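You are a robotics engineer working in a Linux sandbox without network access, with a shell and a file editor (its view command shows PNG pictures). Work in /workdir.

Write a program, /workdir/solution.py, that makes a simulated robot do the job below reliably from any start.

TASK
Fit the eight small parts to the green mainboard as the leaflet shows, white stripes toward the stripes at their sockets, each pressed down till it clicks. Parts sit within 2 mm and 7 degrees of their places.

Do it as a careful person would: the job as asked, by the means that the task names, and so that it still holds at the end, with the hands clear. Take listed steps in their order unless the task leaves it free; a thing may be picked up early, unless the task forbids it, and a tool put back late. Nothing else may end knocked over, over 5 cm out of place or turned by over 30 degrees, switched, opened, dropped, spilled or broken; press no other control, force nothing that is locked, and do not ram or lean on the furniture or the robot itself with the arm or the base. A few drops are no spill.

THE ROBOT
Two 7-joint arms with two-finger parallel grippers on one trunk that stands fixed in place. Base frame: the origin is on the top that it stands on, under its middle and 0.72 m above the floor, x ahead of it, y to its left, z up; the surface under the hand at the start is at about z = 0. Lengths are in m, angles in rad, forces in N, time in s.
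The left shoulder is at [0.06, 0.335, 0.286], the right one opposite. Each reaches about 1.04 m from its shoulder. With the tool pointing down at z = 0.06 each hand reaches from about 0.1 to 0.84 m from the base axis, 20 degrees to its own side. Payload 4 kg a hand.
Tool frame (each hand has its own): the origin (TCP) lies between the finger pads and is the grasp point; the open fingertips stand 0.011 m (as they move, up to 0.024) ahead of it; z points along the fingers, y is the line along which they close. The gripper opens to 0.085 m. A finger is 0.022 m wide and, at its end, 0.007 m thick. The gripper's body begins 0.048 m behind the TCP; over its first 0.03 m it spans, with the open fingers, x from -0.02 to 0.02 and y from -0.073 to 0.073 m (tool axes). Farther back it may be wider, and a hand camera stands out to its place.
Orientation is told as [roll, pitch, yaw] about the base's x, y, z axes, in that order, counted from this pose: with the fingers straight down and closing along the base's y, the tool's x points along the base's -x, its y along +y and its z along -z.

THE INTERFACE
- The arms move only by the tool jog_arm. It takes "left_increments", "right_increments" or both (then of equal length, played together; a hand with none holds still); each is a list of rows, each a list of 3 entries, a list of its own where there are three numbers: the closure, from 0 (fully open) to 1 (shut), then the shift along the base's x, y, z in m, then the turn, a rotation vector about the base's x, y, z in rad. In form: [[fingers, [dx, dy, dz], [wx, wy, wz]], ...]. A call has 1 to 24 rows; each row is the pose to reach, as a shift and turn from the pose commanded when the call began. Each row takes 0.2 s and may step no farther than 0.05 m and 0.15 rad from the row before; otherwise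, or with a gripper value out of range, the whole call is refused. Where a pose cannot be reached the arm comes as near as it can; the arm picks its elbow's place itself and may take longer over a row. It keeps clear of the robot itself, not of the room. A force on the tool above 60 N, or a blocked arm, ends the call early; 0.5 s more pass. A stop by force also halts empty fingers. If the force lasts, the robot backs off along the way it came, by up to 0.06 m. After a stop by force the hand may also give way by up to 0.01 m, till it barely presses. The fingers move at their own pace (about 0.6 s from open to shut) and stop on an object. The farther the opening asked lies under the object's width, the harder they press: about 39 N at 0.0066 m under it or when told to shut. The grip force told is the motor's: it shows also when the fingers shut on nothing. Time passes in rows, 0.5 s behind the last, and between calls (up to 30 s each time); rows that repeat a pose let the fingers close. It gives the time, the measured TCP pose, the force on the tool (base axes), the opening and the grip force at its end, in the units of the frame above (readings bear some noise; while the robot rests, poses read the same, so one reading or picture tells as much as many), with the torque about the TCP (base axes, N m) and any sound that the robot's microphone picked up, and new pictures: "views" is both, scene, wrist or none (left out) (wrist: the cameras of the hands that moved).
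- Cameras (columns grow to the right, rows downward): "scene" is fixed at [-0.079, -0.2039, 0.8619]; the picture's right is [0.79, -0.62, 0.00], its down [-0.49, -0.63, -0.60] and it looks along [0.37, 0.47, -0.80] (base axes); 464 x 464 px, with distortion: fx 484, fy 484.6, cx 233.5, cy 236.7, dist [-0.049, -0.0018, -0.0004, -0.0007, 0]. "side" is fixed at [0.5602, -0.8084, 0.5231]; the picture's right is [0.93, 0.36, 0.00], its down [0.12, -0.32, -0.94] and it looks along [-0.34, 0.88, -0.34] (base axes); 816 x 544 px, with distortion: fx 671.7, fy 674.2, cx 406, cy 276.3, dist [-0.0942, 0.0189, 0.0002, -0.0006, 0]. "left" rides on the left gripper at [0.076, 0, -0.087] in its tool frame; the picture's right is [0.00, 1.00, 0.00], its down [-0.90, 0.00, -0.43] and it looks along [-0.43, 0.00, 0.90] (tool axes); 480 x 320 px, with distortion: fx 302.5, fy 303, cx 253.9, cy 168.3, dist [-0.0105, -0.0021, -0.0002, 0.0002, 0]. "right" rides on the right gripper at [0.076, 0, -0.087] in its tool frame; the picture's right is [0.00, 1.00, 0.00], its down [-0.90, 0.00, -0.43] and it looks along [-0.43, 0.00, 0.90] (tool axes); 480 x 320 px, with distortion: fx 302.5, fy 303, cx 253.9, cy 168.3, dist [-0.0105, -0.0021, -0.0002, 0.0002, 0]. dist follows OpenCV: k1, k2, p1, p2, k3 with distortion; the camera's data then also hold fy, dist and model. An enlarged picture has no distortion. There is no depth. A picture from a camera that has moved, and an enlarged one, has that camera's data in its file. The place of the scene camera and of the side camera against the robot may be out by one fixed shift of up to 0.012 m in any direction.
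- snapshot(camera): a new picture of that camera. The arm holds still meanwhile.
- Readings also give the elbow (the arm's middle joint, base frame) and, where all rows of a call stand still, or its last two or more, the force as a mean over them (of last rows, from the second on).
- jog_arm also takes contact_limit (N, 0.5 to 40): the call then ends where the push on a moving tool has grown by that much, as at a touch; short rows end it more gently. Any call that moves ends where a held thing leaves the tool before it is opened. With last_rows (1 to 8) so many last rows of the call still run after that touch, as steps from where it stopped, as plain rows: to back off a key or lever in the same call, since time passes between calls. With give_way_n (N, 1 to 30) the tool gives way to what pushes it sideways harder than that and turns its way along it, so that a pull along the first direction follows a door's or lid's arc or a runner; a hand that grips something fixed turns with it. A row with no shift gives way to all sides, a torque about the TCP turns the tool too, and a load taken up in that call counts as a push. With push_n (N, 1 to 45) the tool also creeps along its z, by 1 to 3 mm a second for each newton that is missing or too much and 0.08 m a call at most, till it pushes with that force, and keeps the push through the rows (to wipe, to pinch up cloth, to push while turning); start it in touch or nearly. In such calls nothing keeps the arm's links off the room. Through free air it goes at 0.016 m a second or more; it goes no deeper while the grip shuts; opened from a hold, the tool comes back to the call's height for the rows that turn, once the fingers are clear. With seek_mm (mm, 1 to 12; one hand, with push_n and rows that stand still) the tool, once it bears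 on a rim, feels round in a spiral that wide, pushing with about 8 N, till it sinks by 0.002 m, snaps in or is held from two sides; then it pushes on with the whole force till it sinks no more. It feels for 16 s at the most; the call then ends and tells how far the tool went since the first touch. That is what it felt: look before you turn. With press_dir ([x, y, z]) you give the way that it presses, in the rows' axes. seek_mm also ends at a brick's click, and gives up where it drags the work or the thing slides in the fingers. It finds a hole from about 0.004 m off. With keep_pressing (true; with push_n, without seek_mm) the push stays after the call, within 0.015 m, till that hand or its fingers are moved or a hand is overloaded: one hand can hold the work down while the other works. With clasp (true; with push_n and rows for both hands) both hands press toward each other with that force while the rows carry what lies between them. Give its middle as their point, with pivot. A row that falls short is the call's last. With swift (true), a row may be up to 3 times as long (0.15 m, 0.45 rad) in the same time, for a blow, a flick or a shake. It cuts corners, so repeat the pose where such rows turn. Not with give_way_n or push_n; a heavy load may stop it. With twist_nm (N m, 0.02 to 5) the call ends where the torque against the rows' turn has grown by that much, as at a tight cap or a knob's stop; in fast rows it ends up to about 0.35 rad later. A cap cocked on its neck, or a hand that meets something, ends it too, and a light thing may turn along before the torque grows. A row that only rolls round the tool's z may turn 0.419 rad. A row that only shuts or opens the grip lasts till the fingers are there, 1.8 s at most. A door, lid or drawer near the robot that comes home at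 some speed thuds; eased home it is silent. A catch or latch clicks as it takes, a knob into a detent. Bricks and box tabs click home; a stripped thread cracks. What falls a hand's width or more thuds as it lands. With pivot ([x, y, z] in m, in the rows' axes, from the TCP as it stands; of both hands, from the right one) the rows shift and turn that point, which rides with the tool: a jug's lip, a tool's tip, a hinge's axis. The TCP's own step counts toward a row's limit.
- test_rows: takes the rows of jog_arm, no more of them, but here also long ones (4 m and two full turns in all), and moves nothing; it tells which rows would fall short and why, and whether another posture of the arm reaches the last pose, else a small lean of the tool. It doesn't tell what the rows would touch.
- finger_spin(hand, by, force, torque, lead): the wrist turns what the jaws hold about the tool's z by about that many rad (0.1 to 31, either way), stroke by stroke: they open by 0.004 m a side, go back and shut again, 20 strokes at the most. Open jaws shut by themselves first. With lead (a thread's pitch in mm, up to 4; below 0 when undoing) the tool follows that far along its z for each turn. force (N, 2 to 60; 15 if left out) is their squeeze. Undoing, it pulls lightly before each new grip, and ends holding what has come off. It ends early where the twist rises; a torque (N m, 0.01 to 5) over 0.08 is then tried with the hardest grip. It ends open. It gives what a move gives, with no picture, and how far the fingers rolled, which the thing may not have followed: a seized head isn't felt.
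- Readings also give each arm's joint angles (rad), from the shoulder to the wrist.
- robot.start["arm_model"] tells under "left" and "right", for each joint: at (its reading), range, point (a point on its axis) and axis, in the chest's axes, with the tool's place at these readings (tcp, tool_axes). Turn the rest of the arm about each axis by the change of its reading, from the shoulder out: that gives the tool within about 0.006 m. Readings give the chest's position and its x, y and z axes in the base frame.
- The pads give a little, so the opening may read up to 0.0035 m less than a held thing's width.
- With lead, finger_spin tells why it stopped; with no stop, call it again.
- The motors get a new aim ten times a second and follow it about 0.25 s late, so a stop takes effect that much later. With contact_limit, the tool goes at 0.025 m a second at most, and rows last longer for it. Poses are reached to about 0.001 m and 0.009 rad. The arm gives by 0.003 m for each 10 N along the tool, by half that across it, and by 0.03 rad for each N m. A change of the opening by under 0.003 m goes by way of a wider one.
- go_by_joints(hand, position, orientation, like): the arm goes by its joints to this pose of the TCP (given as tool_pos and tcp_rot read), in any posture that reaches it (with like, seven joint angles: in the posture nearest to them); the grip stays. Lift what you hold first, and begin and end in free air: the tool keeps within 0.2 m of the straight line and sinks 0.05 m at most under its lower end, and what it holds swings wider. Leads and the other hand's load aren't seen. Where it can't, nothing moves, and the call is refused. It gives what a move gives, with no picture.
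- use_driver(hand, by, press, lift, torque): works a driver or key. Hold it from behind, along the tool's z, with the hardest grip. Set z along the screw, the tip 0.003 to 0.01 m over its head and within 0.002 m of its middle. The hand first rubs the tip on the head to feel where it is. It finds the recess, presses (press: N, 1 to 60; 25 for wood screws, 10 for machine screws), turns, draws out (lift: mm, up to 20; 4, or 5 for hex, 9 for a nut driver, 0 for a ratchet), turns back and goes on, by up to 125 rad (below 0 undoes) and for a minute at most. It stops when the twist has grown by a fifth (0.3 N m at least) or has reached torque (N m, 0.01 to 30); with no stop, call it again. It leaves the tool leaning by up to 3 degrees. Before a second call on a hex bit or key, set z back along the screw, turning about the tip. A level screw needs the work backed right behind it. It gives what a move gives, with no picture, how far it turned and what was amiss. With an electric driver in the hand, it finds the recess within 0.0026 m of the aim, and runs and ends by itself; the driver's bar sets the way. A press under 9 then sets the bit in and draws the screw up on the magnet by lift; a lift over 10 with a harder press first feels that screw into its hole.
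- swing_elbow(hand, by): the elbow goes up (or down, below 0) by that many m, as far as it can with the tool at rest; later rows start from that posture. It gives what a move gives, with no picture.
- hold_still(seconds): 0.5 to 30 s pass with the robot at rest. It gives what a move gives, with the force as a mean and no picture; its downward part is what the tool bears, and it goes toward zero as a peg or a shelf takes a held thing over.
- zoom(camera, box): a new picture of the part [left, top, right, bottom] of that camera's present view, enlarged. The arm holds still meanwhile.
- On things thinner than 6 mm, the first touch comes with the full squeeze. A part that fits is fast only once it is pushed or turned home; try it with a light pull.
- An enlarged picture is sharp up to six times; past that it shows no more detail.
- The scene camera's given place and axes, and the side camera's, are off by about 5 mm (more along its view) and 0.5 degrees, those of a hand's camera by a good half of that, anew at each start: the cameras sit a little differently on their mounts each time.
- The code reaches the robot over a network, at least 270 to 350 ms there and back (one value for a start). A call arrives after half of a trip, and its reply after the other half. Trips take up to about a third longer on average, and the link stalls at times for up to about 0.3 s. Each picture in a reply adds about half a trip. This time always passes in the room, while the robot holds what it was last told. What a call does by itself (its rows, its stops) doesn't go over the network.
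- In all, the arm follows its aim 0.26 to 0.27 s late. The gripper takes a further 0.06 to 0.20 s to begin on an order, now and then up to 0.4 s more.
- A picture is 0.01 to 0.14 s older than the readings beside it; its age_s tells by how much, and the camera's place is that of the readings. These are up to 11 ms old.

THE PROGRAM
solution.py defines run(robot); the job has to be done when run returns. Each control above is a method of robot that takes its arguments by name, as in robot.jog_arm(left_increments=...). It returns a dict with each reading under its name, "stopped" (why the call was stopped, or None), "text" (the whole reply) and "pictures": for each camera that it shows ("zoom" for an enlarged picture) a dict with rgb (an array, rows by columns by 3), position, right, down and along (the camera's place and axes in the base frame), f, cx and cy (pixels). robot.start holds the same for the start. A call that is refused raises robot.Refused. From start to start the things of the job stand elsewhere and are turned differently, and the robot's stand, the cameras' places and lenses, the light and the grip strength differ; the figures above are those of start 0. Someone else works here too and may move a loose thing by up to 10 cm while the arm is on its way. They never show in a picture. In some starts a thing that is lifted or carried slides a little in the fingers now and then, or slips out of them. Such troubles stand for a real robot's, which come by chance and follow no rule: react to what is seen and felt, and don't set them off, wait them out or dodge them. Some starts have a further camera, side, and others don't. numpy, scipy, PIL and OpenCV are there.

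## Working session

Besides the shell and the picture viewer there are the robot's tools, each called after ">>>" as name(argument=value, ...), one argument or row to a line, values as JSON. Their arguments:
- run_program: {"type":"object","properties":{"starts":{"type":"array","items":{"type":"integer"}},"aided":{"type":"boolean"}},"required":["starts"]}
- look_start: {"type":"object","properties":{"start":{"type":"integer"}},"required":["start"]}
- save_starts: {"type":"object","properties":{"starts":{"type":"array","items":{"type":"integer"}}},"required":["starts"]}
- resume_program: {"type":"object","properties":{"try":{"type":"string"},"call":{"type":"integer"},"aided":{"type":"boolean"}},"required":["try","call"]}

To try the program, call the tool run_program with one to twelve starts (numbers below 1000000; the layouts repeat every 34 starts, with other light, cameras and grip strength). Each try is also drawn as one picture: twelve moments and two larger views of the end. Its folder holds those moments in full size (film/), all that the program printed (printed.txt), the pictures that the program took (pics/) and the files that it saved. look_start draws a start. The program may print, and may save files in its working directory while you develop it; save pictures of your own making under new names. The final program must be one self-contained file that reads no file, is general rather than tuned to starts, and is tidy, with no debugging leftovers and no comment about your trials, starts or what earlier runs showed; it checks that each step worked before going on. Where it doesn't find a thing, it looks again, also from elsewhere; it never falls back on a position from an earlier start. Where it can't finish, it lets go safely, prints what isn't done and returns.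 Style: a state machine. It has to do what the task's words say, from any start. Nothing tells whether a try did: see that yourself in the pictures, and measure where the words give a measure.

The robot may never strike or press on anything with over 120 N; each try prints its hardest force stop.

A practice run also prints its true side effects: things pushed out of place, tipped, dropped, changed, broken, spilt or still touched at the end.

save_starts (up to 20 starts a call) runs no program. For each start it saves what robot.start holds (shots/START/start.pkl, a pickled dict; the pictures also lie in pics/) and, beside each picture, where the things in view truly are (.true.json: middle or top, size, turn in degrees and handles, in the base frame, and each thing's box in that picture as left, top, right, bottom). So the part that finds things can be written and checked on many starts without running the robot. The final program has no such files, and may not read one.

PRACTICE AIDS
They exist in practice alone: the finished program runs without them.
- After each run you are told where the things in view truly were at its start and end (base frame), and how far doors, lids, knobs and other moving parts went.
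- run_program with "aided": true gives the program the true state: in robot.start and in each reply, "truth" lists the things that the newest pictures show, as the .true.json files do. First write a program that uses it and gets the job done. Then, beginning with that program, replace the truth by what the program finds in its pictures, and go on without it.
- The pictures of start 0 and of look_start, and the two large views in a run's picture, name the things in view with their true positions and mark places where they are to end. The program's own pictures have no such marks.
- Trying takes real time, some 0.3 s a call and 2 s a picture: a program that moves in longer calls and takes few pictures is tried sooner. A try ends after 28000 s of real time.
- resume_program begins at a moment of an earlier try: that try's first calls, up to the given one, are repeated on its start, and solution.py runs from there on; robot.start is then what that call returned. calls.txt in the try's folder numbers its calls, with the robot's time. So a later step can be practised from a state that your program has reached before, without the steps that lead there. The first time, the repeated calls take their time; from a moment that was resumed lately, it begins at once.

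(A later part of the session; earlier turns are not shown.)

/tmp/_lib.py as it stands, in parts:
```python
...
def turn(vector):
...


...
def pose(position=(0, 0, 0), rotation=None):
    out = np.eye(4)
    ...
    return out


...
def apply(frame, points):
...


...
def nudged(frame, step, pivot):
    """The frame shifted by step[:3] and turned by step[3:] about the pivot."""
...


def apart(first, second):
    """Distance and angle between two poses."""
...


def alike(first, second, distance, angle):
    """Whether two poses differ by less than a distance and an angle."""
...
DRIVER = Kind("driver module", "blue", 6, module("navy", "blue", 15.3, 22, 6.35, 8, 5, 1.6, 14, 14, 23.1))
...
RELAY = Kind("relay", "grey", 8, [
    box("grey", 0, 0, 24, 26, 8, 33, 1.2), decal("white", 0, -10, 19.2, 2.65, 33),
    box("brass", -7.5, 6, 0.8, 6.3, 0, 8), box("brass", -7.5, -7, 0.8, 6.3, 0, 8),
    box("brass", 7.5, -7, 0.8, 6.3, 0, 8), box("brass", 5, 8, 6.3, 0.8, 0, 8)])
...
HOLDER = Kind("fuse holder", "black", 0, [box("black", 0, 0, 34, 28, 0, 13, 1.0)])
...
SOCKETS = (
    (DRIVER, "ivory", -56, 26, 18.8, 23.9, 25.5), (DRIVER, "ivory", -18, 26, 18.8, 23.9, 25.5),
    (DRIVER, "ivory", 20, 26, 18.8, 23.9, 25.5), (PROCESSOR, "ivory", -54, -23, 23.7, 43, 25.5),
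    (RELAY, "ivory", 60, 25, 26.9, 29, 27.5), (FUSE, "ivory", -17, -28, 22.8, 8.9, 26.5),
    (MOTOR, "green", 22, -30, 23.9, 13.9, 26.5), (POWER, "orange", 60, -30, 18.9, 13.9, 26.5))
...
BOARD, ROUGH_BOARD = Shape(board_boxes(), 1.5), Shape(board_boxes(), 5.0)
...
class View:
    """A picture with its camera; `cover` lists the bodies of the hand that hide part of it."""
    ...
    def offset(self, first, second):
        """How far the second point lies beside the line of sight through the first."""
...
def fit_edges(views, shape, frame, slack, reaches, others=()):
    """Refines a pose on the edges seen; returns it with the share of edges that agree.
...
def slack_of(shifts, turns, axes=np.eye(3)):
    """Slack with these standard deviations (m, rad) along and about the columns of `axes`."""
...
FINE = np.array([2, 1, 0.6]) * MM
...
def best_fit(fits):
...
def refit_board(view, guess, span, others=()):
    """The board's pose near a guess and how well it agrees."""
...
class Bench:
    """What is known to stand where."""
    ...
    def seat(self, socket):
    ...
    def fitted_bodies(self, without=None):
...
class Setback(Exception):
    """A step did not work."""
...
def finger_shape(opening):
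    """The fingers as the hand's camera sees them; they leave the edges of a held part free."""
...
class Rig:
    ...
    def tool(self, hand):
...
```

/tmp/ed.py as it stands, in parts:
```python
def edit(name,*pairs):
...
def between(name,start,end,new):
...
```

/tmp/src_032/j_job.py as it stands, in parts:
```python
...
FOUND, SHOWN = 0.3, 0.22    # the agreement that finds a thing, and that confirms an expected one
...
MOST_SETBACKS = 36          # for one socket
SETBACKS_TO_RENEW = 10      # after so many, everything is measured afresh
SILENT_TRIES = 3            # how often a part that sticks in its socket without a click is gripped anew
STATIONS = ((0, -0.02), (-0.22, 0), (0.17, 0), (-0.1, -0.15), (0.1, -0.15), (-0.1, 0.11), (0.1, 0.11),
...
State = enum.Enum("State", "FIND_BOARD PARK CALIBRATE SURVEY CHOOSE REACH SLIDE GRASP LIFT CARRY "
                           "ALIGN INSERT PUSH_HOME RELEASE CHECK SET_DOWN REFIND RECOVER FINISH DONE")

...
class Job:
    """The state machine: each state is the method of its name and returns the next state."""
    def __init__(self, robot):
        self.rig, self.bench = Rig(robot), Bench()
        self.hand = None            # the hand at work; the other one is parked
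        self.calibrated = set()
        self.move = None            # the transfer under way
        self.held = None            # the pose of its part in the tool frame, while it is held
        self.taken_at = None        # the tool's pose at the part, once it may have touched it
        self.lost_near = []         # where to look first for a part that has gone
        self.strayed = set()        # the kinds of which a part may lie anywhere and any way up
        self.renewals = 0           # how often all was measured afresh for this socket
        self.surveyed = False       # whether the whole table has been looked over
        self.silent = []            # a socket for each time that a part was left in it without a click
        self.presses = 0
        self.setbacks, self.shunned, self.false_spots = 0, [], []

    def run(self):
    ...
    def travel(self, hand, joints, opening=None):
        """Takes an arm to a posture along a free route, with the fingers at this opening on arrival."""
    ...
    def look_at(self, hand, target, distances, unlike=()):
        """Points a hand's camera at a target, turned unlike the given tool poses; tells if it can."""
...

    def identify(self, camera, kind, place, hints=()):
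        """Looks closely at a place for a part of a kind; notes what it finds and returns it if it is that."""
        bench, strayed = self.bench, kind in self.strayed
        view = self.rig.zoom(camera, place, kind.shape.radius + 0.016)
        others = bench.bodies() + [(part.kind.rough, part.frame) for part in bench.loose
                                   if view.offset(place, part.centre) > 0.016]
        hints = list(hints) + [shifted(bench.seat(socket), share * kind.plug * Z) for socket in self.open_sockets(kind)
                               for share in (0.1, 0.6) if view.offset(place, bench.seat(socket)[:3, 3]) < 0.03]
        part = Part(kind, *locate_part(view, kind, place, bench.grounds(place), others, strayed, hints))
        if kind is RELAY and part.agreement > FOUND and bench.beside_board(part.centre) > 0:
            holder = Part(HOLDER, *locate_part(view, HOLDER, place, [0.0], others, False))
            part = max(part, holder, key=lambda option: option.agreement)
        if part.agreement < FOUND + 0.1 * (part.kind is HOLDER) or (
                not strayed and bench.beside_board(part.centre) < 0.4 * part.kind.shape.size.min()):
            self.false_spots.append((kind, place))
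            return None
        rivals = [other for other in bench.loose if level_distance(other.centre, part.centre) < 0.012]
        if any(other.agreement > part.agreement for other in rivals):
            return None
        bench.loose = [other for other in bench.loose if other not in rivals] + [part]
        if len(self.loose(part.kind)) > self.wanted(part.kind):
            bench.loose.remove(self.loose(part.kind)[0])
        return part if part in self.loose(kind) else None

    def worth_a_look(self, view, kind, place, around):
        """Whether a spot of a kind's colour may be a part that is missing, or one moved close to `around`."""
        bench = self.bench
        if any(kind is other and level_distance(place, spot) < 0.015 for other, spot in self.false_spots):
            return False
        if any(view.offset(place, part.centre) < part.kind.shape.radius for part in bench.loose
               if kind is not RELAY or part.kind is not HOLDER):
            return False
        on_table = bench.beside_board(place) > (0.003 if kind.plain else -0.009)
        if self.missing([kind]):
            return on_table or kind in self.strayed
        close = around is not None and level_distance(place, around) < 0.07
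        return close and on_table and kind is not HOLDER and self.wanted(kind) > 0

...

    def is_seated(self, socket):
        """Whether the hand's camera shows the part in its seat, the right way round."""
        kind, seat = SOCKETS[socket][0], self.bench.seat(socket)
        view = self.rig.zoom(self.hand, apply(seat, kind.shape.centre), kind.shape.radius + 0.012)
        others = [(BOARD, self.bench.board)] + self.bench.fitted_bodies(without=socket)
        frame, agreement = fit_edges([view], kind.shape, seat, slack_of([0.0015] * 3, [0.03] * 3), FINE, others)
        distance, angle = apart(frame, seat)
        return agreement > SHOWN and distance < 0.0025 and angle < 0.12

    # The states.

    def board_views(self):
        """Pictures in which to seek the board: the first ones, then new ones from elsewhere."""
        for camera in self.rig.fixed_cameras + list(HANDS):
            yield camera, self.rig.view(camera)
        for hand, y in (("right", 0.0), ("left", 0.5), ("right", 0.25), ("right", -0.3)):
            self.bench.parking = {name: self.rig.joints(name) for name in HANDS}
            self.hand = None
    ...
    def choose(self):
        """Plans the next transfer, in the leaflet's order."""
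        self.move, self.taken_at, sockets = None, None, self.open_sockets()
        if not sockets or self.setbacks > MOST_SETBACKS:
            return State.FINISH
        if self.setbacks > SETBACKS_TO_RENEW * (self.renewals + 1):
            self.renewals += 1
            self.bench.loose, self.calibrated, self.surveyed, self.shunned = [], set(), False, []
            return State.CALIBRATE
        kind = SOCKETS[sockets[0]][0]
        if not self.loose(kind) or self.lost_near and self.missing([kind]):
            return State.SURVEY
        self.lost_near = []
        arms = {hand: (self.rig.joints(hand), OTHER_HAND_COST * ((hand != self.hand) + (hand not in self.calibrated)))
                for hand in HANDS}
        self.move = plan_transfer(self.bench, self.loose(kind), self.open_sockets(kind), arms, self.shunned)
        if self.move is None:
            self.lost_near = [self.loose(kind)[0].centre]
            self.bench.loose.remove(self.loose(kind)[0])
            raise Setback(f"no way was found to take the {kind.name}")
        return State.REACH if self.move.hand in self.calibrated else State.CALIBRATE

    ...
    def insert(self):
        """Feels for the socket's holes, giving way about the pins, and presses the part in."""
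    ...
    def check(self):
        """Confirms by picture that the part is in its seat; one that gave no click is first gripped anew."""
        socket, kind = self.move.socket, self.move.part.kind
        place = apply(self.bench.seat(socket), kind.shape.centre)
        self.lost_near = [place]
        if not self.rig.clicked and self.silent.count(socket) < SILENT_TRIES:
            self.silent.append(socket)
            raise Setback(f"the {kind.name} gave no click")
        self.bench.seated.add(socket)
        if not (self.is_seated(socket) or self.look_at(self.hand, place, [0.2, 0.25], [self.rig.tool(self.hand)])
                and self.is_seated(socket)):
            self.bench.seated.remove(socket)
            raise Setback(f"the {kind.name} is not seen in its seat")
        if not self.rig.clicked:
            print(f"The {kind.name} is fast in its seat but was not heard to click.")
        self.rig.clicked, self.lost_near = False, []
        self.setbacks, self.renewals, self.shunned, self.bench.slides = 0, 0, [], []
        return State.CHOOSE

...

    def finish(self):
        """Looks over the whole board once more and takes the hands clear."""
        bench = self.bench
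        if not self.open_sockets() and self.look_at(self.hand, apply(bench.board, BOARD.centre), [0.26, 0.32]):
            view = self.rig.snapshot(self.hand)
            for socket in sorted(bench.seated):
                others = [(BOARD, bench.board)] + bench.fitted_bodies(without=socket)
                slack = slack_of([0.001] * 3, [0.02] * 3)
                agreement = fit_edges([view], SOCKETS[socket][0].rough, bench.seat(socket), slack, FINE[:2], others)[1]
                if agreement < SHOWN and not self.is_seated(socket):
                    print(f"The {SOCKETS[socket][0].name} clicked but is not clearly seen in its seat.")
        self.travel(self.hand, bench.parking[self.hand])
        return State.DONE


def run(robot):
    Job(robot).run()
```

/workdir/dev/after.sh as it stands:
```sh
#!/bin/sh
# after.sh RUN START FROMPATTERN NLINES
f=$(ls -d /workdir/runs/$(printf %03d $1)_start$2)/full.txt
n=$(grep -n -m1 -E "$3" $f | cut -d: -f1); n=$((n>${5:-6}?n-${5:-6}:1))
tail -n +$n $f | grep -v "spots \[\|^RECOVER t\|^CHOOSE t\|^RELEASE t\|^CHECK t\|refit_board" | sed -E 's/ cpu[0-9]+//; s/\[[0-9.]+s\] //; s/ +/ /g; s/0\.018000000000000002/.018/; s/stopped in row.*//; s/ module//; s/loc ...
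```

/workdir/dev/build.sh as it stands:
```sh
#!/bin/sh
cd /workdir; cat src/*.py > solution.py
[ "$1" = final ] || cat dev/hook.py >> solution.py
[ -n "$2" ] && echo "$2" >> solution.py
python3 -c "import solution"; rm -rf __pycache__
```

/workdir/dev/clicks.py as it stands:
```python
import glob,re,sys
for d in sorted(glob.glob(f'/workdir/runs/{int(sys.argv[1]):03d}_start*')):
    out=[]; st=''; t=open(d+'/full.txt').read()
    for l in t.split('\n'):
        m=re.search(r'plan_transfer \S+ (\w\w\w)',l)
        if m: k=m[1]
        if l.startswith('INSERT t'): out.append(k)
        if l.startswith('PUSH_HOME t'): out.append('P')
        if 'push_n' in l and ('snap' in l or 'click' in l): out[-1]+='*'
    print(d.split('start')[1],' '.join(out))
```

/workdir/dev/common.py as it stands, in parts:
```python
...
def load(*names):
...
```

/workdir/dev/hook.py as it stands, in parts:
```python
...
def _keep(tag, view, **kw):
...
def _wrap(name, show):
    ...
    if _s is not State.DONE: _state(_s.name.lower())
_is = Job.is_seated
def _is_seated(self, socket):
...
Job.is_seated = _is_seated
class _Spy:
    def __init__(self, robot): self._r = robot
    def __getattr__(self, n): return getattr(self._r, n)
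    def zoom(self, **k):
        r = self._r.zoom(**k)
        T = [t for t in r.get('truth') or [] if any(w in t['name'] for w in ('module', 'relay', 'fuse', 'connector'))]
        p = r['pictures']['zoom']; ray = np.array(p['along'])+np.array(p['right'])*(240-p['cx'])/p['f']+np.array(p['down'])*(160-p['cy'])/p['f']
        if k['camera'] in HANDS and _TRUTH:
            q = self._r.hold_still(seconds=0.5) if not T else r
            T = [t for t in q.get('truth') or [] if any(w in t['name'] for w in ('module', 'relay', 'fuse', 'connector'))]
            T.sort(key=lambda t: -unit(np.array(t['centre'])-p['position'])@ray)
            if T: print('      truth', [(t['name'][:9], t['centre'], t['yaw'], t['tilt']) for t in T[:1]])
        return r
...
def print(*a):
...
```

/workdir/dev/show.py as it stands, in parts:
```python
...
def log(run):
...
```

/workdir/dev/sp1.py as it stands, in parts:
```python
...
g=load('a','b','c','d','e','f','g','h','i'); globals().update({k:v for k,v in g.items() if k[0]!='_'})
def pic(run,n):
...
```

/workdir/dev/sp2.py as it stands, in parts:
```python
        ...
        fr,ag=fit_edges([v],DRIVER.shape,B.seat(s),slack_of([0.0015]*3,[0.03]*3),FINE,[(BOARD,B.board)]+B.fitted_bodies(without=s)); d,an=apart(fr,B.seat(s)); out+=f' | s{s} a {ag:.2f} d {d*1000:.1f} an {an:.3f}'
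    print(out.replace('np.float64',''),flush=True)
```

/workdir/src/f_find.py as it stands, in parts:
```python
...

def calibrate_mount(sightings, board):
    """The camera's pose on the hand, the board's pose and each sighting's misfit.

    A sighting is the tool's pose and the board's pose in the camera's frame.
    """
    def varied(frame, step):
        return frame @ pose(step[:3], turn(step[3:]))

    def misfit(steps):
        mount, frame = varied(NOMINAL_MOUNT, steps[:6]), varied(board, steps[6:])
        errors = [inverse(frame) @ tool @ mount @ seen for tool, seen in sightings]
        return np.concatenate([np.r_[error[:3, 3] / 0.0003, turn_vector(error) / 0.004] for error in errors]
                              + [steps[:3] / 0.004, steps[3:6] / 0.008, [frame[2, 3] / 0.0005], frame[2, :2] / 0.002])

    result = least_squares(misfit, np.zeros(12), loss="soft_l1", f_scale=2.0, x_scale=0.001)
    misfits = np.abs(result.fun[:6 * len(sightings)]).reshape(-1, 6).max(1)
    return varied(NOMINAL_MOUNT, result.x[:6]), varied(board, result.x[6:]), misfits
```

```bash
cd /workdir; export OMP_NUM_THREADS=1 OPENBLAS_NUM_THREADS=1; python3 - <<'E'
import sys; sys.path.insert(0,'dev'); from ed import *
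edit('f', '''def calibrate_mount(''', '''def locate_fitted(view, kind, seat, others):
    """The pose of a part that is in its seat or tipped out of it, and how well it agrees; the seat is preferred."""
    fits = [fit_edges([view], kind.shape, seat, slack_of([0.0015] * 3, [0.03] * 3), FINE, others)]
    for axis in np.array([X, -X, Y, -Y]) @ seat[:3, :3].T:
        tipped = nudged(seat, np.r_[0.4 * kind.plug * Z, 0.25 * axis], apply(seat, kind.plug * Z))
        frame, agreement = fit_edges([view], kind.shape, tipped, slack_of([0.002] * 3, [0.1] * 3), FINE, others)
        fits.append((frame, 0.8 * agreement))
    return best_fit(fits)


def calibrate_mount(''')
E
cat > dev/sp3.py <<'E'
from sp1 import *
import show
part=int(sys.argv[1]); rec=[]
fe=g['fit_edges']
def spy(*a,**k):
    r=fe(*a,**k); rec.append(r); return r
g['fit_edges']=spy
def test(v,k,seat,others):
    rec.clear(); f,a=locate_fitted(v,k,seat,others)
    off=[r[1] for r in rec[1:] if not alike(r[0],seat,.0025,.12)]
    return alike(f,seat,.0025,.12), round(rec[0][1],2), round(max(off,default=0)/rec[0][1],2)
if part==0:
    B=Bench(); B0=pose((.205,.055,0),turn(-math.pi/2*Z)); B.seated={1,2}
    for n in (555,558,559,750):
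        v=pic('035_start214',n); B.board=B0; B.board,ab=refit_board(v,B0,0.012,B.fitted_bodies())
        print(n,test(v,DRIVER,B.seat(2),[(BOARD,B.board)]+B.fitted_bodies(without=2)),flush=True)
res=[]; t=time.time()
for d in sorted(glob.glob('/workdir/runs/0[123]*/log.pkl'))[::-1][part::2]:
    if time.time()-t>150: break
    L=pickle.load(open(d,'rb'))['log']; board=None; done=set()
    for i,e in enumerate(L):
        if e['tag']=='spots': board=e['board']
        if e['tag']=='seated':
            B=Bench(); B.board=board; s=min(range(8),key=lambda s:apart(B.seat(s),e['seat'])[0]); done.add(s); B.seated=set(done)
            v=View(e['pic'],e['frame'],[(finger_shape(max(0,2*(-y-0.008))),f) for y,f in e['hand']])
            res.append((*test(v,SOCKETS[s][0],e['seat'],[(BOARD,board)]+B.fitted_bodies(without=s)),d.split('/')[3],i,e['kind'][:3]))
print(len(res),'tested; rejected',[r for r in res if not r[0]],f'{(time.time()-t)/len(res):.2f}s each'); print(sorted(res,key=lambda r:-r[2])[:6])
E
(python3 dev/sp3.py 0 > /tmp/o0 2>&1 & python3 dev/sp3.py 1 > /tmp/o1 2>&1; wait); cat /tmp/o0 /tmp/o1 | sed 's/np.float64//g'
```

```text
555 (False, (0.41), (1.25))
558 (False, (0.22), (3.03))
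559 (False, (0.33), (1.26))
750 (False, (0.34), (1.29))
231 tested; rejected [(False, (0.39), (1.3), '031_start132', 79, 'pro'), (False, (0.39), (1.36), '015_start3', 53, 'rel')] 0.12s each
[(False, (0.39), (1.36), '015_start3', 53, 'rel'), (False, (0.39), (1.3), '031_start132', 79, 'pro'), (True, (0.62), (1.11), '024_start114', 108, 'mot'), (True, (0.45), (1.0), '032_start152', 76, 'rel'), (True, (0.67), (1.0), '024_start109', 76, 'pro'), (True, (0.68), (0.99), '016_start40', 48, 'pro')]
231 tested; rejected [(False, (0.3), (1.45), '031_start134', 207, 'rel'), (False, (0.47), (1.51), '031_start129', 115, 'mot'), (False, (0.53), (1.29), '025_start116', 49, 'pro')] 0.12s each
[(False, (0.47), (1.51), '031_start129', 115, 'mot'), (False, (0.3), (1.45), '031_start134', 207, 'rel'), (False, (0.53), (1.29), '025_start116', 49, 'pro'), (True, (0.39), (1.16), '016_start48', 44, 'pro'), (True, (0.46), (1.13), '024_start108', 65, 'fla'), (True, (0.49), (1.07), '024_start130', 48, 'rel')]
```

```bash
cd /workdir; export OMP_NUM_THREADS=1 OPENBLAS_NUM_THREADS=1; python3 dev/show.py 31.132:79 15.3:53 31.134:207 31.129:115 25.116:49 16.48:44; grep -h "seated? #79 " -B8 runs/031_start132/full.txt | cut -c1-170;  grep -h "seated? #115 " -B4 runs/031_start129/full.txt | cut -c1-170
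```

```text
    locate_held [0.0s] #77 d [-0.7   0.01  1.36] rot [-0.006 -0.037  0.006] a 0.63 | c [186.4 298.3 108.7] .7] yaw -90.2 tilt 9.4 prior c [186.6 298.6 110.1]
CARRY t615.8 cpu94
ALIGN t618.3 cpu94
    locate_held [0.0s] #78 d [ 0.05 -0.02 -0.05] rot [-0.004  0.001  0.003] a 0.67 | c [181.7 311.2  43.2] .2] yaw -90.2 tilt 0.4 prior c [181.7 311.2  43.1]
INSERT t624.5 cpu94
      t630.3 jog {'push_n': 25, 'seek_mm': 3} err [ 0.   0.9 -7.6] rot 0.025 F [-0.8, 0.1, 0.4] w 0.0188 snap [0.0001, -0.0007, -0.005] stopped in row 3 (right hand): it 
RELEASE t630.3 cpu94
CHECK t634.4 cpu94
    seated? #79 [0.2 0.3 0.2] [-0.002 -0.026  0.014] a 0.39
      t972.1 jog {'push_n': 28} err [-0.9  1.3 -0.6] rot 0.011 F [-3.0, -9.6, 27.3] w 0.0203 snap   
RELEASE t973.1 cpu104
      t978.1 jog {} err [  0.1  -4.  -14.4] rot 0.011 F [-0.3, -0.2, 0.3] w 0.0242    
CHECK t978.1 cpu104
    seated? #115 [0.5 0.2 0.2] [0.004 0.013 0.015] a 0.47
```

View /workdir/view/a.png

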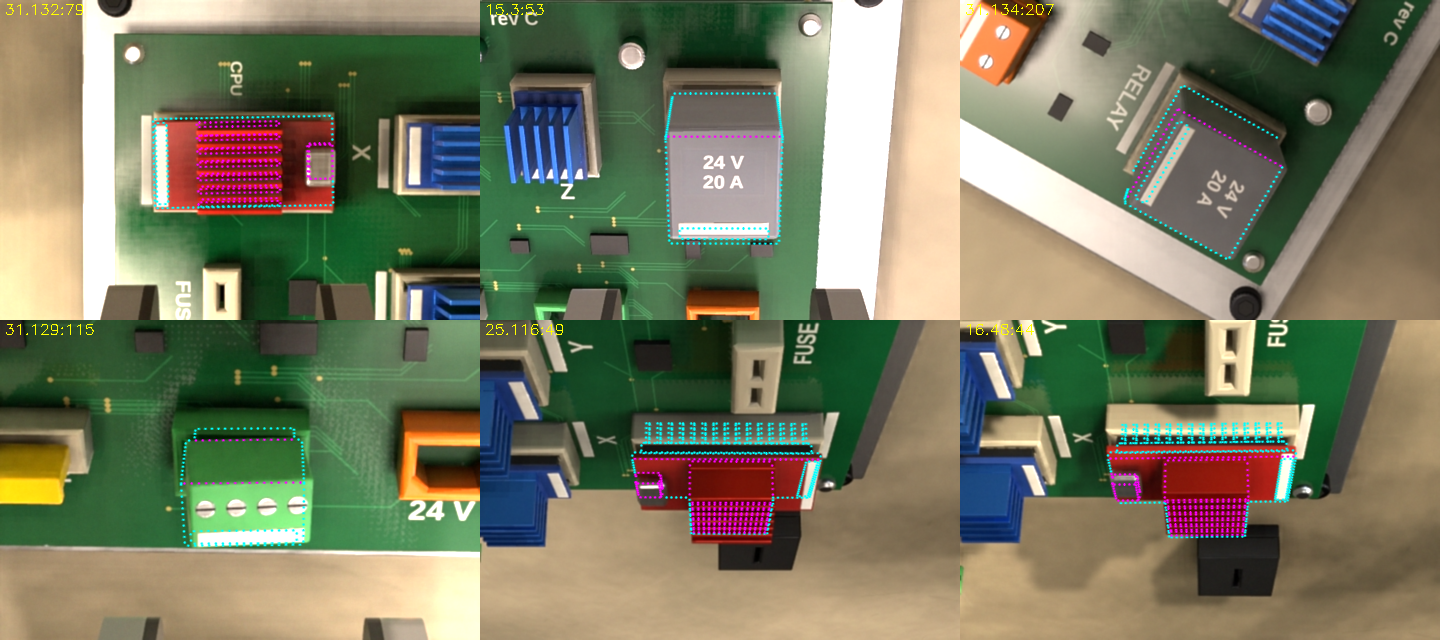

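```bash
cd /workdir; export OMP_NUM_THREADS=1 OPENBLAS_NUM_THREADS=1; python3 - <<'E'
import sys; sys.path.insert(0,'dev'); from ed import *
edit('j',
'''SILENT_TRIES = 3 ''', '''MOST_INSPECTIONS = 3        # of the whole board at the end
SILENT_TRIES = 3 ''',
'''REFIND RECOVER FINISH DONE''', '''REFIND RECOVER INSPECT FINISH DONE''',
'''        self.presses = 0
        self.setbacks, self.shunned''', '''        self.presses = self.inspections = 0
        self.setbacks, self.shunned''',
'''        if part.agreement < FOUND + 0.1 * (part.kind is HOLDER) or (
''', '''        if part.agreement < FOUND + 0.1 * (part.kind is HOLDER) or self.is_fitted(view, part) or (
''',
'''    def identify(self''', '''    def is_fitted(self, view, part):
        """Whether a part seen in a view is one that is in its socket already."""
        return any(view.offset(apply(self.bench.seat(socket), part.kind.shape.centre), part.centre) < 0.008
                   for socket in self.bench.seated if SOCKETS[socket][0] is part.kind)

    def identify(self''',
'''               if kind is not RELAY or part.kind is not HOLDER):''', '''               if kind in (part.kind, HOLDER) or not part.kind.plain):''',
'''        if not sockets or self.setbacks > MOST_SETBACKS:
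''', '''        if not sockets and self.inspections < MOST_INSPECTIONS:
            return State.INSPECT
        if not sockets or self.setbacks > MOST_SETBACKS:
''',
'''        place = apply(self.bench.seat(socket), kind.shape.centre)
        self.lost_near = [place]
        if not self.rig.clicked and''', '''        self.lost_near = [apply(self.bench.seat(socket), kind.shape.centre)]
        if not self.rig.clicked and''',
'''        if not (self.is_seated(socket) or self.look_at(self.hand, place, [0.2, 0.25], [self.rig.tool(self.hand)])
                and self.is_seated(socket)):
            self.bench.seated.remove(socket)
            raise Setback(f"the {kind.name} is not seen in its seat")
''', '''        self.confirm(socket)
''')
between('j','    def is_seated(self','    # The states.','''    def confirm(self, socket):
        """Looks at a fitted part, if need be from a second side; unless it is in its seat, the socket is open again."""
        bench, kind, seat = self.bench, SOCKETS[socket][0], self.bench.seat(socket)
        place, others = apply(seat, kind.shape.centre), [(BOARD, bench.board)] + bench.fitted_bodies(without=socket)

        def shown():
            view = self.rig.zoom(self.hand, place, kind.shape.radius + 0.012)
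            frame, agreement = locate_fitted(view, kind, seat, others)
            return agreement > SHOWN and alike(frame, seat, 0.0025, 0.12)

        if not (shown() or self.look_at(self.hand, place, [0.2, 0.25], [self.rig.tool(self.hand)]) and shown()):
            bench.seated.remove(socket)
            self.strayed.add(kind)
            self.lost_near = [place]
            raise Setback(f"the {kind.name} is not seen in its seat")

''')
between('j','    def finish(self','def run(robot)','''    def inspect(self):
        """Looks at every part once more, since later work may have disturbed it."""
        self.inspections += 1
        self.look_at(self.hand, apply(self.bench.board, BOARD.centre), [0.26, 0.32])
        for socket in sorted(self.bench.seated):
            self.confirm(socket)
        return State.FINISH

    def finish(self):
        """Takes the hand clear."""
        self.travel(self.hand, self.bench.parking[self.hand])
        return State.DONE


''')
s=open('dev/hook.py').read()
a=s.index('_is = Job.is_seated'); b=s.index('class _Spy')
s=s[:a]+'''_wrap('locate_fitted', lambda r, v, kind, seat, o: f"seated? #{_keep('seated', v, kind=kind.name, fit=r[0], seat=seat)} {kind.name} d {apart(r[0],seat)[0]*1000:.1f} an {apart(r[0],seat)[1]:.3f} a {r[1]:.2f}")\n'''+s[b:]
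open('dev/hook.py','w').write(s)
E
diff /tmp/src_032/j_job.py src/j_job.py; awk 'length>120' src/*.py; dev/build.sh dev; tail -4 runs/035_start214/calls.txt
```

```text
6a7
> MOST_INSPECTIONS = 3        # of the whole board at the end
12c13
<                            "ALIGN INSERT PUSH_HOME RELEASE CHECK SET_DOWN REFIND RECOVER FINISH DONE")
---
>                            "ALIGN INSERT PUSH_HOME RELEASE CHECK SET_DOWN REFIND RECOVER INSPECT FINISH DONE")
34c35
<         self.presses = 0
---
>         self.presses = self.inspections = 0
133a135,139
>     def is_fitted(self, view, part):
>         """Whether a part seen in a view is one that is in its socket already."""
>         return any(view.offset(apply(self.bench.seat(socket), part.kind.shape.centre), part.centre) < 0.008
>                    for socket in self.bench.seated if SOCKETS[socket][0] is part.kind)
> 
146c152
<         if part.agreement < FOUND + 0.1 * (part.kind is HOLDER) or (
---
>         if part.agreement < FOUND + 0.1 * (part.kind is HOLDER) or self.is_fitted(view, part) or (
164c170
<                if kind is not RELAY or part.kind is not HOLDER):
---
>                if kind in (part.kind, HOLDER) or not part.kind.plain):
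213,220c219,233
<     def is_seated(self, socket):
<         """Whether the hand's camera shows the part in its seat, the right way round."""
<         kind, seat = SOCKETS[socket][0], self.bench.seat(socket)
<         view = self.rig.zoom(self.hand, apply(seat, kind.shape.centre), kind.shape.radius + 0.012)
<         others = [(BOARD, self.bench.board)] + self.bench.fitted_bodies(without=socket)
<         frame, agreement = fit_edges([view], kind.shape, seat, slack_of([0.0015] * 3, [0.03] * 3), FINE, others)
<         distance, angle = apart(frame, seat)
<         return agreement > SHOWN and distance < 0.0025 and angle < 0.12
---
>     def confirm(self, socket):
>         """Looks at a fitted part, if need be from a second side; unless it is in its seat, the socket is open again."""
>         bench, kind, seat = self.bench, SOCKETS[socket][0], self.bench.seat(socket)
>         place, others = apply(seat, kind.shape.centre), [(BOARD, bench.board)] + bench.fitted_bodies(without=socket)
> 
>         def shown():
>             view = self.rig.zoom(self.hand, place, kind.shape.radius + 0.012)
>             frame, agreement = locate_fitted(view, kind, seat, others)
>             return agreement > SHOWN and alike(frame, seat, 0.0025, 0.12)
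> 
>         if not (shown() or self.look_at(self.hand, place, [0.2, 0.25], [self.rig.tool(self.hand)]) and shown()):
>             bench.seated.remove(socket)
>             self.strayed.add(kind)
>             self.lost_near = [place]
>             raise Setback(f"the {kind.name} is not seen in its seat")
321a335,336
>         if not sockets and self.inspections < MOST_INSPECTIONS:
>             return State.INSPECT
537,538c552
<         place = apply(self.bench.seat(socket), kind.shape.centre)
<         self.lost_near = [place]
---
>         self.lost_near = [apply(self.bench.seat(socket), kind.shape.centre)]
543,546c557
<         if not (self.is_seated(socket) or self.look_at(self.hand, place, [0.2, 0.25], [self.rig.tool(self.hand)])
<                 and self.is_seated(socket)):
<             self.bench.seated.remove(socket)
<             raise Setback(f"the {kind.name} is not seen in its seat")
---
>         self.confirm(socket)
599a611,618
>     def inspect(self):
>         """Looks at every part once more, since later work may have disturbed it."""
>         self.inspections += 1
>         self.look_at(self.hand, apply(self.bench.board, BOARD.centre), [0.26, 0.32])
>         for socket in sorted(self.bench.seated):
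>             self.confirm(socket)
>         return State.FINISH
> 
601,611c620,621
<         """Looks over the whole board once more and takes the hands clear."""
<         bench = self.bench
<         if not self.open_sockets() and self.look_at(self.hand, apply(bench.board, BOARD.centre), [0.26, 0.32]):
<             view = self.rig.snapshot(self.hand)
<             for socket in sorted(bench.seated):
<                 others = [(BOARD, bench.board)] + bench.fitted_bodies(without=socket)
<                 slack = slack_of([0.001] * 3, [0.02] * 3)
<                 agreement = fit_edges([view], SOCKETS[socket][0].rough, bench.seat(socket), slack, FINE[:2], others)[1]
<                 if agreement < SHOWN and not self.is_seated(socket):
<                     print(f"The {SOCKETS[socket][0].name} clicked but is not clearly seen in its seat.")
<         self.travel(self.hand, bench.parking[self.hand])
---
>         """Takes the hand clear."""
>         self.travel(self.hand, self.bench.parking[self.hand])
688 1882.1 s snapshot
689 1885.7 s go_by_joints
690 1888.9 s go_by_joints
691 1892.1 s go_by_joints
```

>>> run_program(
  starts=[214,212,209,213],
)

```text
start 214: the program ran to its end; ended at 631 s after 256 calls; force stops 0; side effects: none; picture: runs/036_start214/film.png
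truly, at the start (base frame, m): driver module middle [0.223, 0.309, 0.012], turned 144.0 degrees; driver module middle [0.102, 0.033, 0.012], turned -171.0 degrees; driver module middle [0.351, -0.048, 0.012], turned -136.0 degrees; processor module middle [0.332, 0.15, 0.01], turned 165.0 degrees; plug-in relay middle [0.217, -0.191, 0.017], turned -62.0 degrees; flat fuse middle [0.274, 0.282, 0.002], turned 11.0 degrees; motor connector middle [0.126, -0.02, 0.011], turned -162.0 degrees; power connector middle [0.229, 0.166, 0.011], turned 119.0 degrees; mainboard leaflet middle [0.496, 0.156, 0.133], turned -93.0 degrees; thumb nut middle [0.255, -0.284, 0.022], turned -90.0 degrees; thumb nut middle [0.255, -0.336, 0.022], turned -90.0 degrees; ring roller middle [0.201, -0.272, 0.019], turned -90.0 degrees; ring roller middle [0.201, -0.31, 0.019], turned -90.0 degrees; peg holder middle [0.215, -0.31, 0.008], turned -90.0 degrees; reducer leaflet middle [0.529, -0.475, 0.133], turned -90.0 degrees; ring roller middle [0.163, -0.272, 0.019], turned -90.0 degrees
truly, at the end (base frame, m): driver module middle [0.231, 0.111, 0.031], turned -90.0 degrees; driver module middle [0.231, 0.073, 0.031], turned -90.0 degrees; driver module middle [0.231, 0.035, 0.031], turned -90.0 degrees; processor module middle [0.182, 0.109, 0.03], turned -90.0 degrees; plug-in relay middle [0.23, -0.005, 0.036], turned -90.0 degrees; flat fuse middle [0.177, 0.072, 0.03], turned -90.0 degrees; motor connector middle [0.175, 0.033, 0.03], turned -91.0 degrees; power connector middle [0.175, -0.005, 0.031], turned -90.0 degrees
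LIFT: the flat fuse has left its place in the fingers
ALIGN: the hand was stopped on its way to the socket
All eight parts are fitted.

start 212: the program ran to its end; ended at 925 s after 356 calls; force stops 0; side effects: none; picture: runs/036_start212/film.png
truly, at the start (base frame, m): driver module middle [0.27, 0.371, 0.012], turned -142.0 degrees; driver module middle [0.152, 0.204, 0.012], turned -78.0 degrees; driver module middle [0.313, 0.446, 0.012], turned -32.0 degrees; processor module middle [0.332, 0.49, 0.01], turned 87.0 degrees; plug-in relay middle [0.387, 0.192, 0.017], turned 146.0 degrees; flat fuse middle [0.197, 0.517, 0.002], turned -78.0 degrees; motor connector middle [0.158, 0.085, 0.011], turned -127.0 degrees; power connector middle [0.335, 0.228, 0.011], turned 130.0 degrees; mainboard leaflet middle [0.54, 0.144, 0.133], turned -94.0 degrees; thumb nut middle [0.305, -0.134, 0.022], turned -90.0 degrees; ring roller middle [0.251, -0.122, 0.019], turned -90.0 degrees; thumb nut middle [0.305, -0.186, 0.022], turned -90.0 degrees; ring roller middle [0.213, -0.122, 0.019], turned -90.0 degrees; ring roller middle [0.251, -0.16, 0.019], turned -90.0 degrees; peg holder middle [0.265, -0.16, 0.008], turned -90.0 degrees; ring roller middle [0.213, -0.16, 0.019], turned -90.0 degrees
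truly, at the end (base frame, m): driver module middle [0.281, 0.261, 0.031], turned -90.0 degrees; driver module middle [0.281, 0.185, 0.031], turned -90.0 degrees; driver module middle [0.281, 0.223, 0.031], turned -90.0 degrees; processor module middle [0.232, 0.259, 0.03], turned -90.0 degrees; plug-in relay middle [0.28, 0.145, 0.036], turned -90.0 degrees; flat fuse middle [0.227, 0.222, 0.03], turned 90.0 degrees; motor connector middle [0.225, 0.183, 0.03], turned -90.0 degrees; power connector middle [0.225, 0.145, 0.03], turned -90.0 degrees
PUSH_HOME: the processor module does not go into its socket
GRASP: the fingers did not close on the relay as planned
LIFT: the relay has left its place in the fingers
CARRY: a move was stopped: stopped (left hand): the held thing left the tool; the commanded pose is now the me
All eight parts are fitted.

start 209: the program ran to its end; ended at 541 s after 228 calls; force stops 0; side effects: none; picture: runs/036_start209/film.png
truly, at the start (base frame, m): driver module middle [0.232, 0.23, 0.012], turned 63.0 degrees; driver module middle [0.076, 0.128, 0.012], turned 89.0 degrees; driver module middle [0.171, 0.322, 0.012], turned 74.0 degrees; processor module middle [0.028, 0.186, 0.01], turned -146.0 degrees; plug-in relay middle [0.321, 0.168, 0.017], turned 10.0 degrees; flat fuse middle [0.224, 0.355, 0.002], turned 51.0 degrees; motor connector middle [0.073, -0.059, 0.011], turned 139.0 degrees; power connector middle [0.071, 0.072, 0.011], turned -100.0 degrees; mainboard leaflet middle [0.515, -0.002, 0.133], turned -89.0 degrees; fuse holder middle [0.17, 0.205, 0.007], turned -90.0 degrees; thumb nut middle [0.255, -0.284, 0.022], turned -90.0 degrees; ring roller middle [0.201, -0.272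, 0.019], turned -90.0 degrees
truly, at the end (base frame, m): driver module middle [0.231, 0.111, 0.031], turned -90.0 degrees; driver module middle [0.231, 0.073, 0.031], turned -90.0 degrees; driver module middle [0.231, 0.035, 0.031], turned -90.0 degrees; processor module middle [0.182, 0.109, 0.03], turned -89.0 degrees; plug-in relay middle [0.23, -0.005, 0.036], turned -90.0 degrees; flat fuse middle [0.177, 0.072, 0.03], turned -90.0 degrees; motor connector middle [0.175, 0.033, 0.03], turned -90.0 degrees; power connector middle [0.175, -0.005, 0.03], turned -90.0 degrees
All eight parts are fitted.

start 213: the program ran to its end; ended at 772 s after 330 calls; force stops 0; side effects: none; picture: runs/036_start213/film.png
truly, at the start (base frame, m): driver module middle [0.189, 0.554, 0.012], turned -88.0 degrees; driver module middle [0.366, 0.393, 0.012], turned -124.0 degrees; driver module middle [0.246, 0.156, 0.012], turned -143.0 degrees; processor module middle [0.286, 0.659, 0.01], turned 88.0 degrees; plug-in relay middle [0.268, 0.5, 0.017], turned 169.0 degrees; flat fuse middle [0.389, 0.543, 0.002], turned 9.0 degrees; motor connector middle [0.361, 0.435, 0.011], turned -169.0 degrees; power connector middle [0.316, 0.205, 0.011], turned 177.0 degrees; thumb nut middle [0.255, 0.016, 0.022], turned -90.0 degrees; thumb nut middle [0.255, -0.036, 0.022], turned -90.0 degrees; mainboard leaflet middle [0.528, 0.379, 0.133], turned -91.0 degrees; ring roller middle [0.201, 0.028, 0.019], turned -90.0 degrees; ring roller middle [0.201, -0.01, 0.019], turned -90.0 degrees; peg holder middle [0.215, -0.01, 0.008], turned -90.0 degrees; ring roller middle [0.201, -0.048, 0.019], turned -90.0 degrees; ring roller middle [0.163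, 0.028, 0.019], turned -90.0 degrees
truly, at the end (base frame, m): driver module middle [0.231, 0.411, 0.031], turned -90.0 degrees; driver module middle [0.231, 0.373, 0.031], turned -90.0 degrees; driver module middle [0.231, 0.335, 0.031], turned -90.0 degrees; processor module middle [0.182, 0.409, 0.03], turned -90.0 degrees; plug-in relay middle [0.23, 0.295, 0.036], turned -90.0 degrees; flat fuse middle [0.177, 0.372, 0.03], turned -90.0 degrees; motor connector middle [0.175, 0.333, 0.03], turned -90.0 degrees; power connector middle [0.175, 0.295, 0.03], turned -90.0 degrees
CARRY: a move was stopped: stopped (left hand): the held thing left the tool; the commanded pose is now the me
CARRY: a move was stopped: stopped (right hand): the held thing left the tool; the commanded pose is now the m
All eight parts are fitted.
```

```bash
cd /workdir; for s in 209 212 213 214; do sed -n '/^INSPECT/,$p' runs/036_start$s/full.txt | grep "seated?" | sed -E 's/.*#[0-9]+ (...).* d /\1 /' | tr '\n' ';'; echo; done; python3 dev/clicks.py 36; dev/after.sh 36 212 "plan_transfer.*processor" 48 0
```

```text
dri 0.6 an 0.018 a 0.79;dri 0.5 an 0.007 a 0.70;dri 0.3 an 0.014 a 0.68;pro 0.9 an 0.008 a 0.67;rel 0.9 an 0.026 a 0.67;fla 0.8 an 0.011 a 0.58;mot 0.3 an 0.011 a 0.76;pow 0.8 an 0.003 a 0.71;
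dri 1.1 an 0.013 a 0.76;dri 1.1 an 0.012 a 0.64;dri 0.4 an 0.008 a 0.63;pro 0.9 an 0.017 a 0.66;rel 1.6 an 0.038 a 0.63;fla 0.4 an 0.001 a 0.51;mot 0.4 an 0.009 a 0.61;pow 0.1 an 0.004 a 0.68;
dri 0.6 an 0.005 a 0.77;dri 0.7 an 0.008 a 0.68;dri 0.2 an 0.008 a 0.72;pro 1.3 an 0.003 a 0.75;rel 0.7 an 0.016 a 0.62;fla 0.4 an 0.006 a 0.51;mot 0.7 an 0.015 a 0.68;pow 0.2 an 0.009 a 0.76;
dri 0.8 an 0.014 a 0.72;dri 0.8 an 0.014 a 0.59;dri 0.2 an 0.010 a 0.69;pro 1.2 an 0.035 a 0.67;rel 0.6 an 0.003 a 0.53;fla 0.5 an 0.002 a 0.61;mot 0.5 an 0.011 a 0.72;pow 0.8 an 0.005 a 0.66;
209 dri* dri* dri* pro* rel* fla* mot* pow*
212 dri* dri* dri* pro P pro P pro P pro* rel* fla* mot* pow*
213 dri* dri* dri* pro* rel* fla* mot* pow*
214 dri* dri* dri* pro* rel* fla* mot* pow*
 plan_transfer processor left socket None cost 4.4 (0, 0, 1) tilt 0/0 tip [ 0. 0.3 11.4] goal [278.8 55. 0. ] yaw -90.3 tilt 0.0
CALIBRATE t222.4
 t241.4 joints {} err [-0.3 0.3 0.3] rot 0.002 F [-0.9, 0.3, -0.9] w 0.0183 [ 0.34 -0.01 0.34 0. 0. 0. 0. ]
 calibrate_mount mount [ 1.1 1.2 -0.3] [ 1.7 -4.4 -5.2] board [254.8 205.3 -0.7] yaw -90.1 tilt 0.2 scatter [3.6 2.2 1.1 1.3]
 plan_transfer processor left socket 3 cost 4.2 (1, 40, -1) tilt 40/40 tip [ 6.3 -1. 14.8] goal [231.9 259.3 18.9] yaw -90.1 tilt 0.2
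REACH t281.2
 part #42 processor at [332. 490. 10.] [0.0] -> c [332. 490.9 10. ] -0.1] yaw 86.5 tilt 0.0 a 0.64
 part #44 power connector at [335. 227. 11.] [0.0] -> c [334.4 228.4 10.5] -0. ] yaw 129.3 tilt 0.0 a 0.64
GRASP t289.9
LIFT t300.5
 held #45 d [-0.5 -0.3 0.38] rot [ 0.007 0.011 -0.007] a 0.77 | c [333.5 515.7 77.5] 7.4] yaw 86.7 tilt 0.7 prior c [333.8 516.3 77.4]
CARRY t304.6
ALIGN t311.5
 held #46 d [0.03 0.01 0.11] rot [ 0.005 -0.008 -0.001] a 0.66 | c [231.3 258.9 41.3] .3] yaw -90.2 tilt 0.7 prior c [231.3 258.9 41.5]
INSERT t316.7
 t323.0 jog {'push_n': 25, 'seek_mm': 3} err [ -0.3 -1.9 -12.5] rot 0.008 F [0.2, -0.2, 0.7] w 0.0187 [0.0, -0.0012, -0.0086] 
PUSH_HOME t323.0
 held #47 d [-3.7 0.08 -0.4 ] rot [-0.002 0.044 0.003] a 0.69 | c [231.8 259.3 28.2] .1] yaw -89.9 tilt 2.2 prior c [231.8 256.7 25.5]
 t326.9 jog {'push_n': 28} err [ 0.3 -0.5 -0.7] rot 0.020 F [0.7, -2.3, 28.3] w 0.0187 
 t331.7 jog {'contact_limit': np.float64(14.0)} err [ 0.3 -0.4 -2.5] rot 0.018 F [-0.1, 0.8, -0.9] w 0.0187 
ALIGN t331.7
 held #48 d [ 0.02 -0.06 -0.22] rot [-0.002 0. 0.005] a 0.57 | c [232.4 259. 39.5] .4] yaw -90.5 tilt 1.0 prior c [232.4 259.1 39.3]
 t335.0 jog {'contact_limit': 4} err [ 0.8 -0.4 -2.2] rot 0.022 F [-0.3, -0.1, 0.5] w 0.0187 
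INSERT t335.0
 t350.8 jog {'push_n': 32, 'seek_mm': 4} err [-0.6 0.1 -6.8] rot 0.029 F [0.2, -0.5, 0.5] w 0.0187 [-0.0004, 0.0001, -0.0042] 
PUSH_HOME t350.8
 held #49 d [-0. 0.07 -0.54] rot [-0. 0.07 0.001] a 0.61 | c [232.1 257.8 28.1] .1] yaw -89.7 tilt 6.7 prior c [232.1 258.2 27.7]
 t356.1 jog {'push_n': 36} err [ 0.1 -0.3 -0.1] rot 0.022 F [0.3, -3.1, 34.2] w 0.0187 
 t360.9 jog {'contact_limit': np.float64(17.5)} err [-0.2 0.6 -3.6] rot 0.023 F [0.2, 0.2, -0.4] w 0.0187 
ALIGN t360.9
 t362.0 jog {'contact_limit': 5} err [-0.6 0.2 -4.4] rot 0.022 F [-0.6, 0.3, -1.0] w 0.0187 
 held #50 d [-0.61 -0.05 0.7 ] rot [ 0.002 -0.014 -0.001] a 0.51 | c [231.2 260. 36.9] .9] yaw -89.7 tilt 0.5 prior c [231.1 259. 37. ]
 t364.0 jog {'contact_limit': 4} err [-0. -1. -2.7] rot 0.024 F [-0.2, -2.1, -0.4] w 0.0187 
INSERT t364.0
 t378.9 jog {'push_n': 39, 'seek_mm': 5} err [-0.3 1.3 -5.9] rot 0.026 F [0.2, -0.5, 1.5] w 0.0187 [-0.0001, 0.0013, -0.0033] 
PUSH_HOME t378.9
 held #51 d [ 0.22 0.04 -0.88] rot [-0.001 0.013 0.002] a 0.64 | c [231.8 257.6 28.4] .4] yaw -90.0 tilt 3.5 prior c [231.9 258.3 27.9]
 t383.8 jog {'push_n': 42} err [ 0.1 -0.5 -0.5] rot 0.029 F [0.9, -4.4, 42.1] w 0.0187 
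 t388.6 jog {'contact_limit': np.float64(16.6)} err [ 0.1 -0.6 -4.1] rot 0.029 F [-0.8, -0.5, 0.0] w 0.0187 
PUSH_HOME: the processor does not go into its socket
 t392.4 jog {'contact_limit': 8} err [-0.4 -0.6 -3.9] rot 0.029 F [-1.0, 0.6, -0.3] w 0.0187 
SET_DOWN t395.2
 t401.8 jog {'contact_limit': 2} err [-0.4 -0.2 0.9] rot 0.004 F [0.4, 0.0, 1.0] w 0.0187 
REFIND t405.9
 part #52 processor at [130. 155. 10.] [0.0] -> c [127.6 160.9 10.1] 0.1] yaw -50.4 tilt 0.0 a 0.64
 plan_transfer processor right socket 3 cost 1.2 (0, 0, -1) tilt 0/0 tip [ 0. 0.3 11.4] goal [231.9 259.3 18.9] yaw -90.1 tilt 0.2
REACH t405.9
 part #53 processor at [128. 161. 10.] [0.0] -> c [127.5 160.1 10. ] -0. ] yaw -50.1 tilt 0.0 a 0.60
```

```bash
cd /workdir; dev/build.sh final; cp solution.py /tmp/final_037.py; cp -r src /tmp/src_037; grep -n -E "open\(|pickle|truth|practice|EXP" solution.py; md5sum solution.py
```

```text
9cf99660e4b210baba8ecb55ed216ff0  solution.py
```

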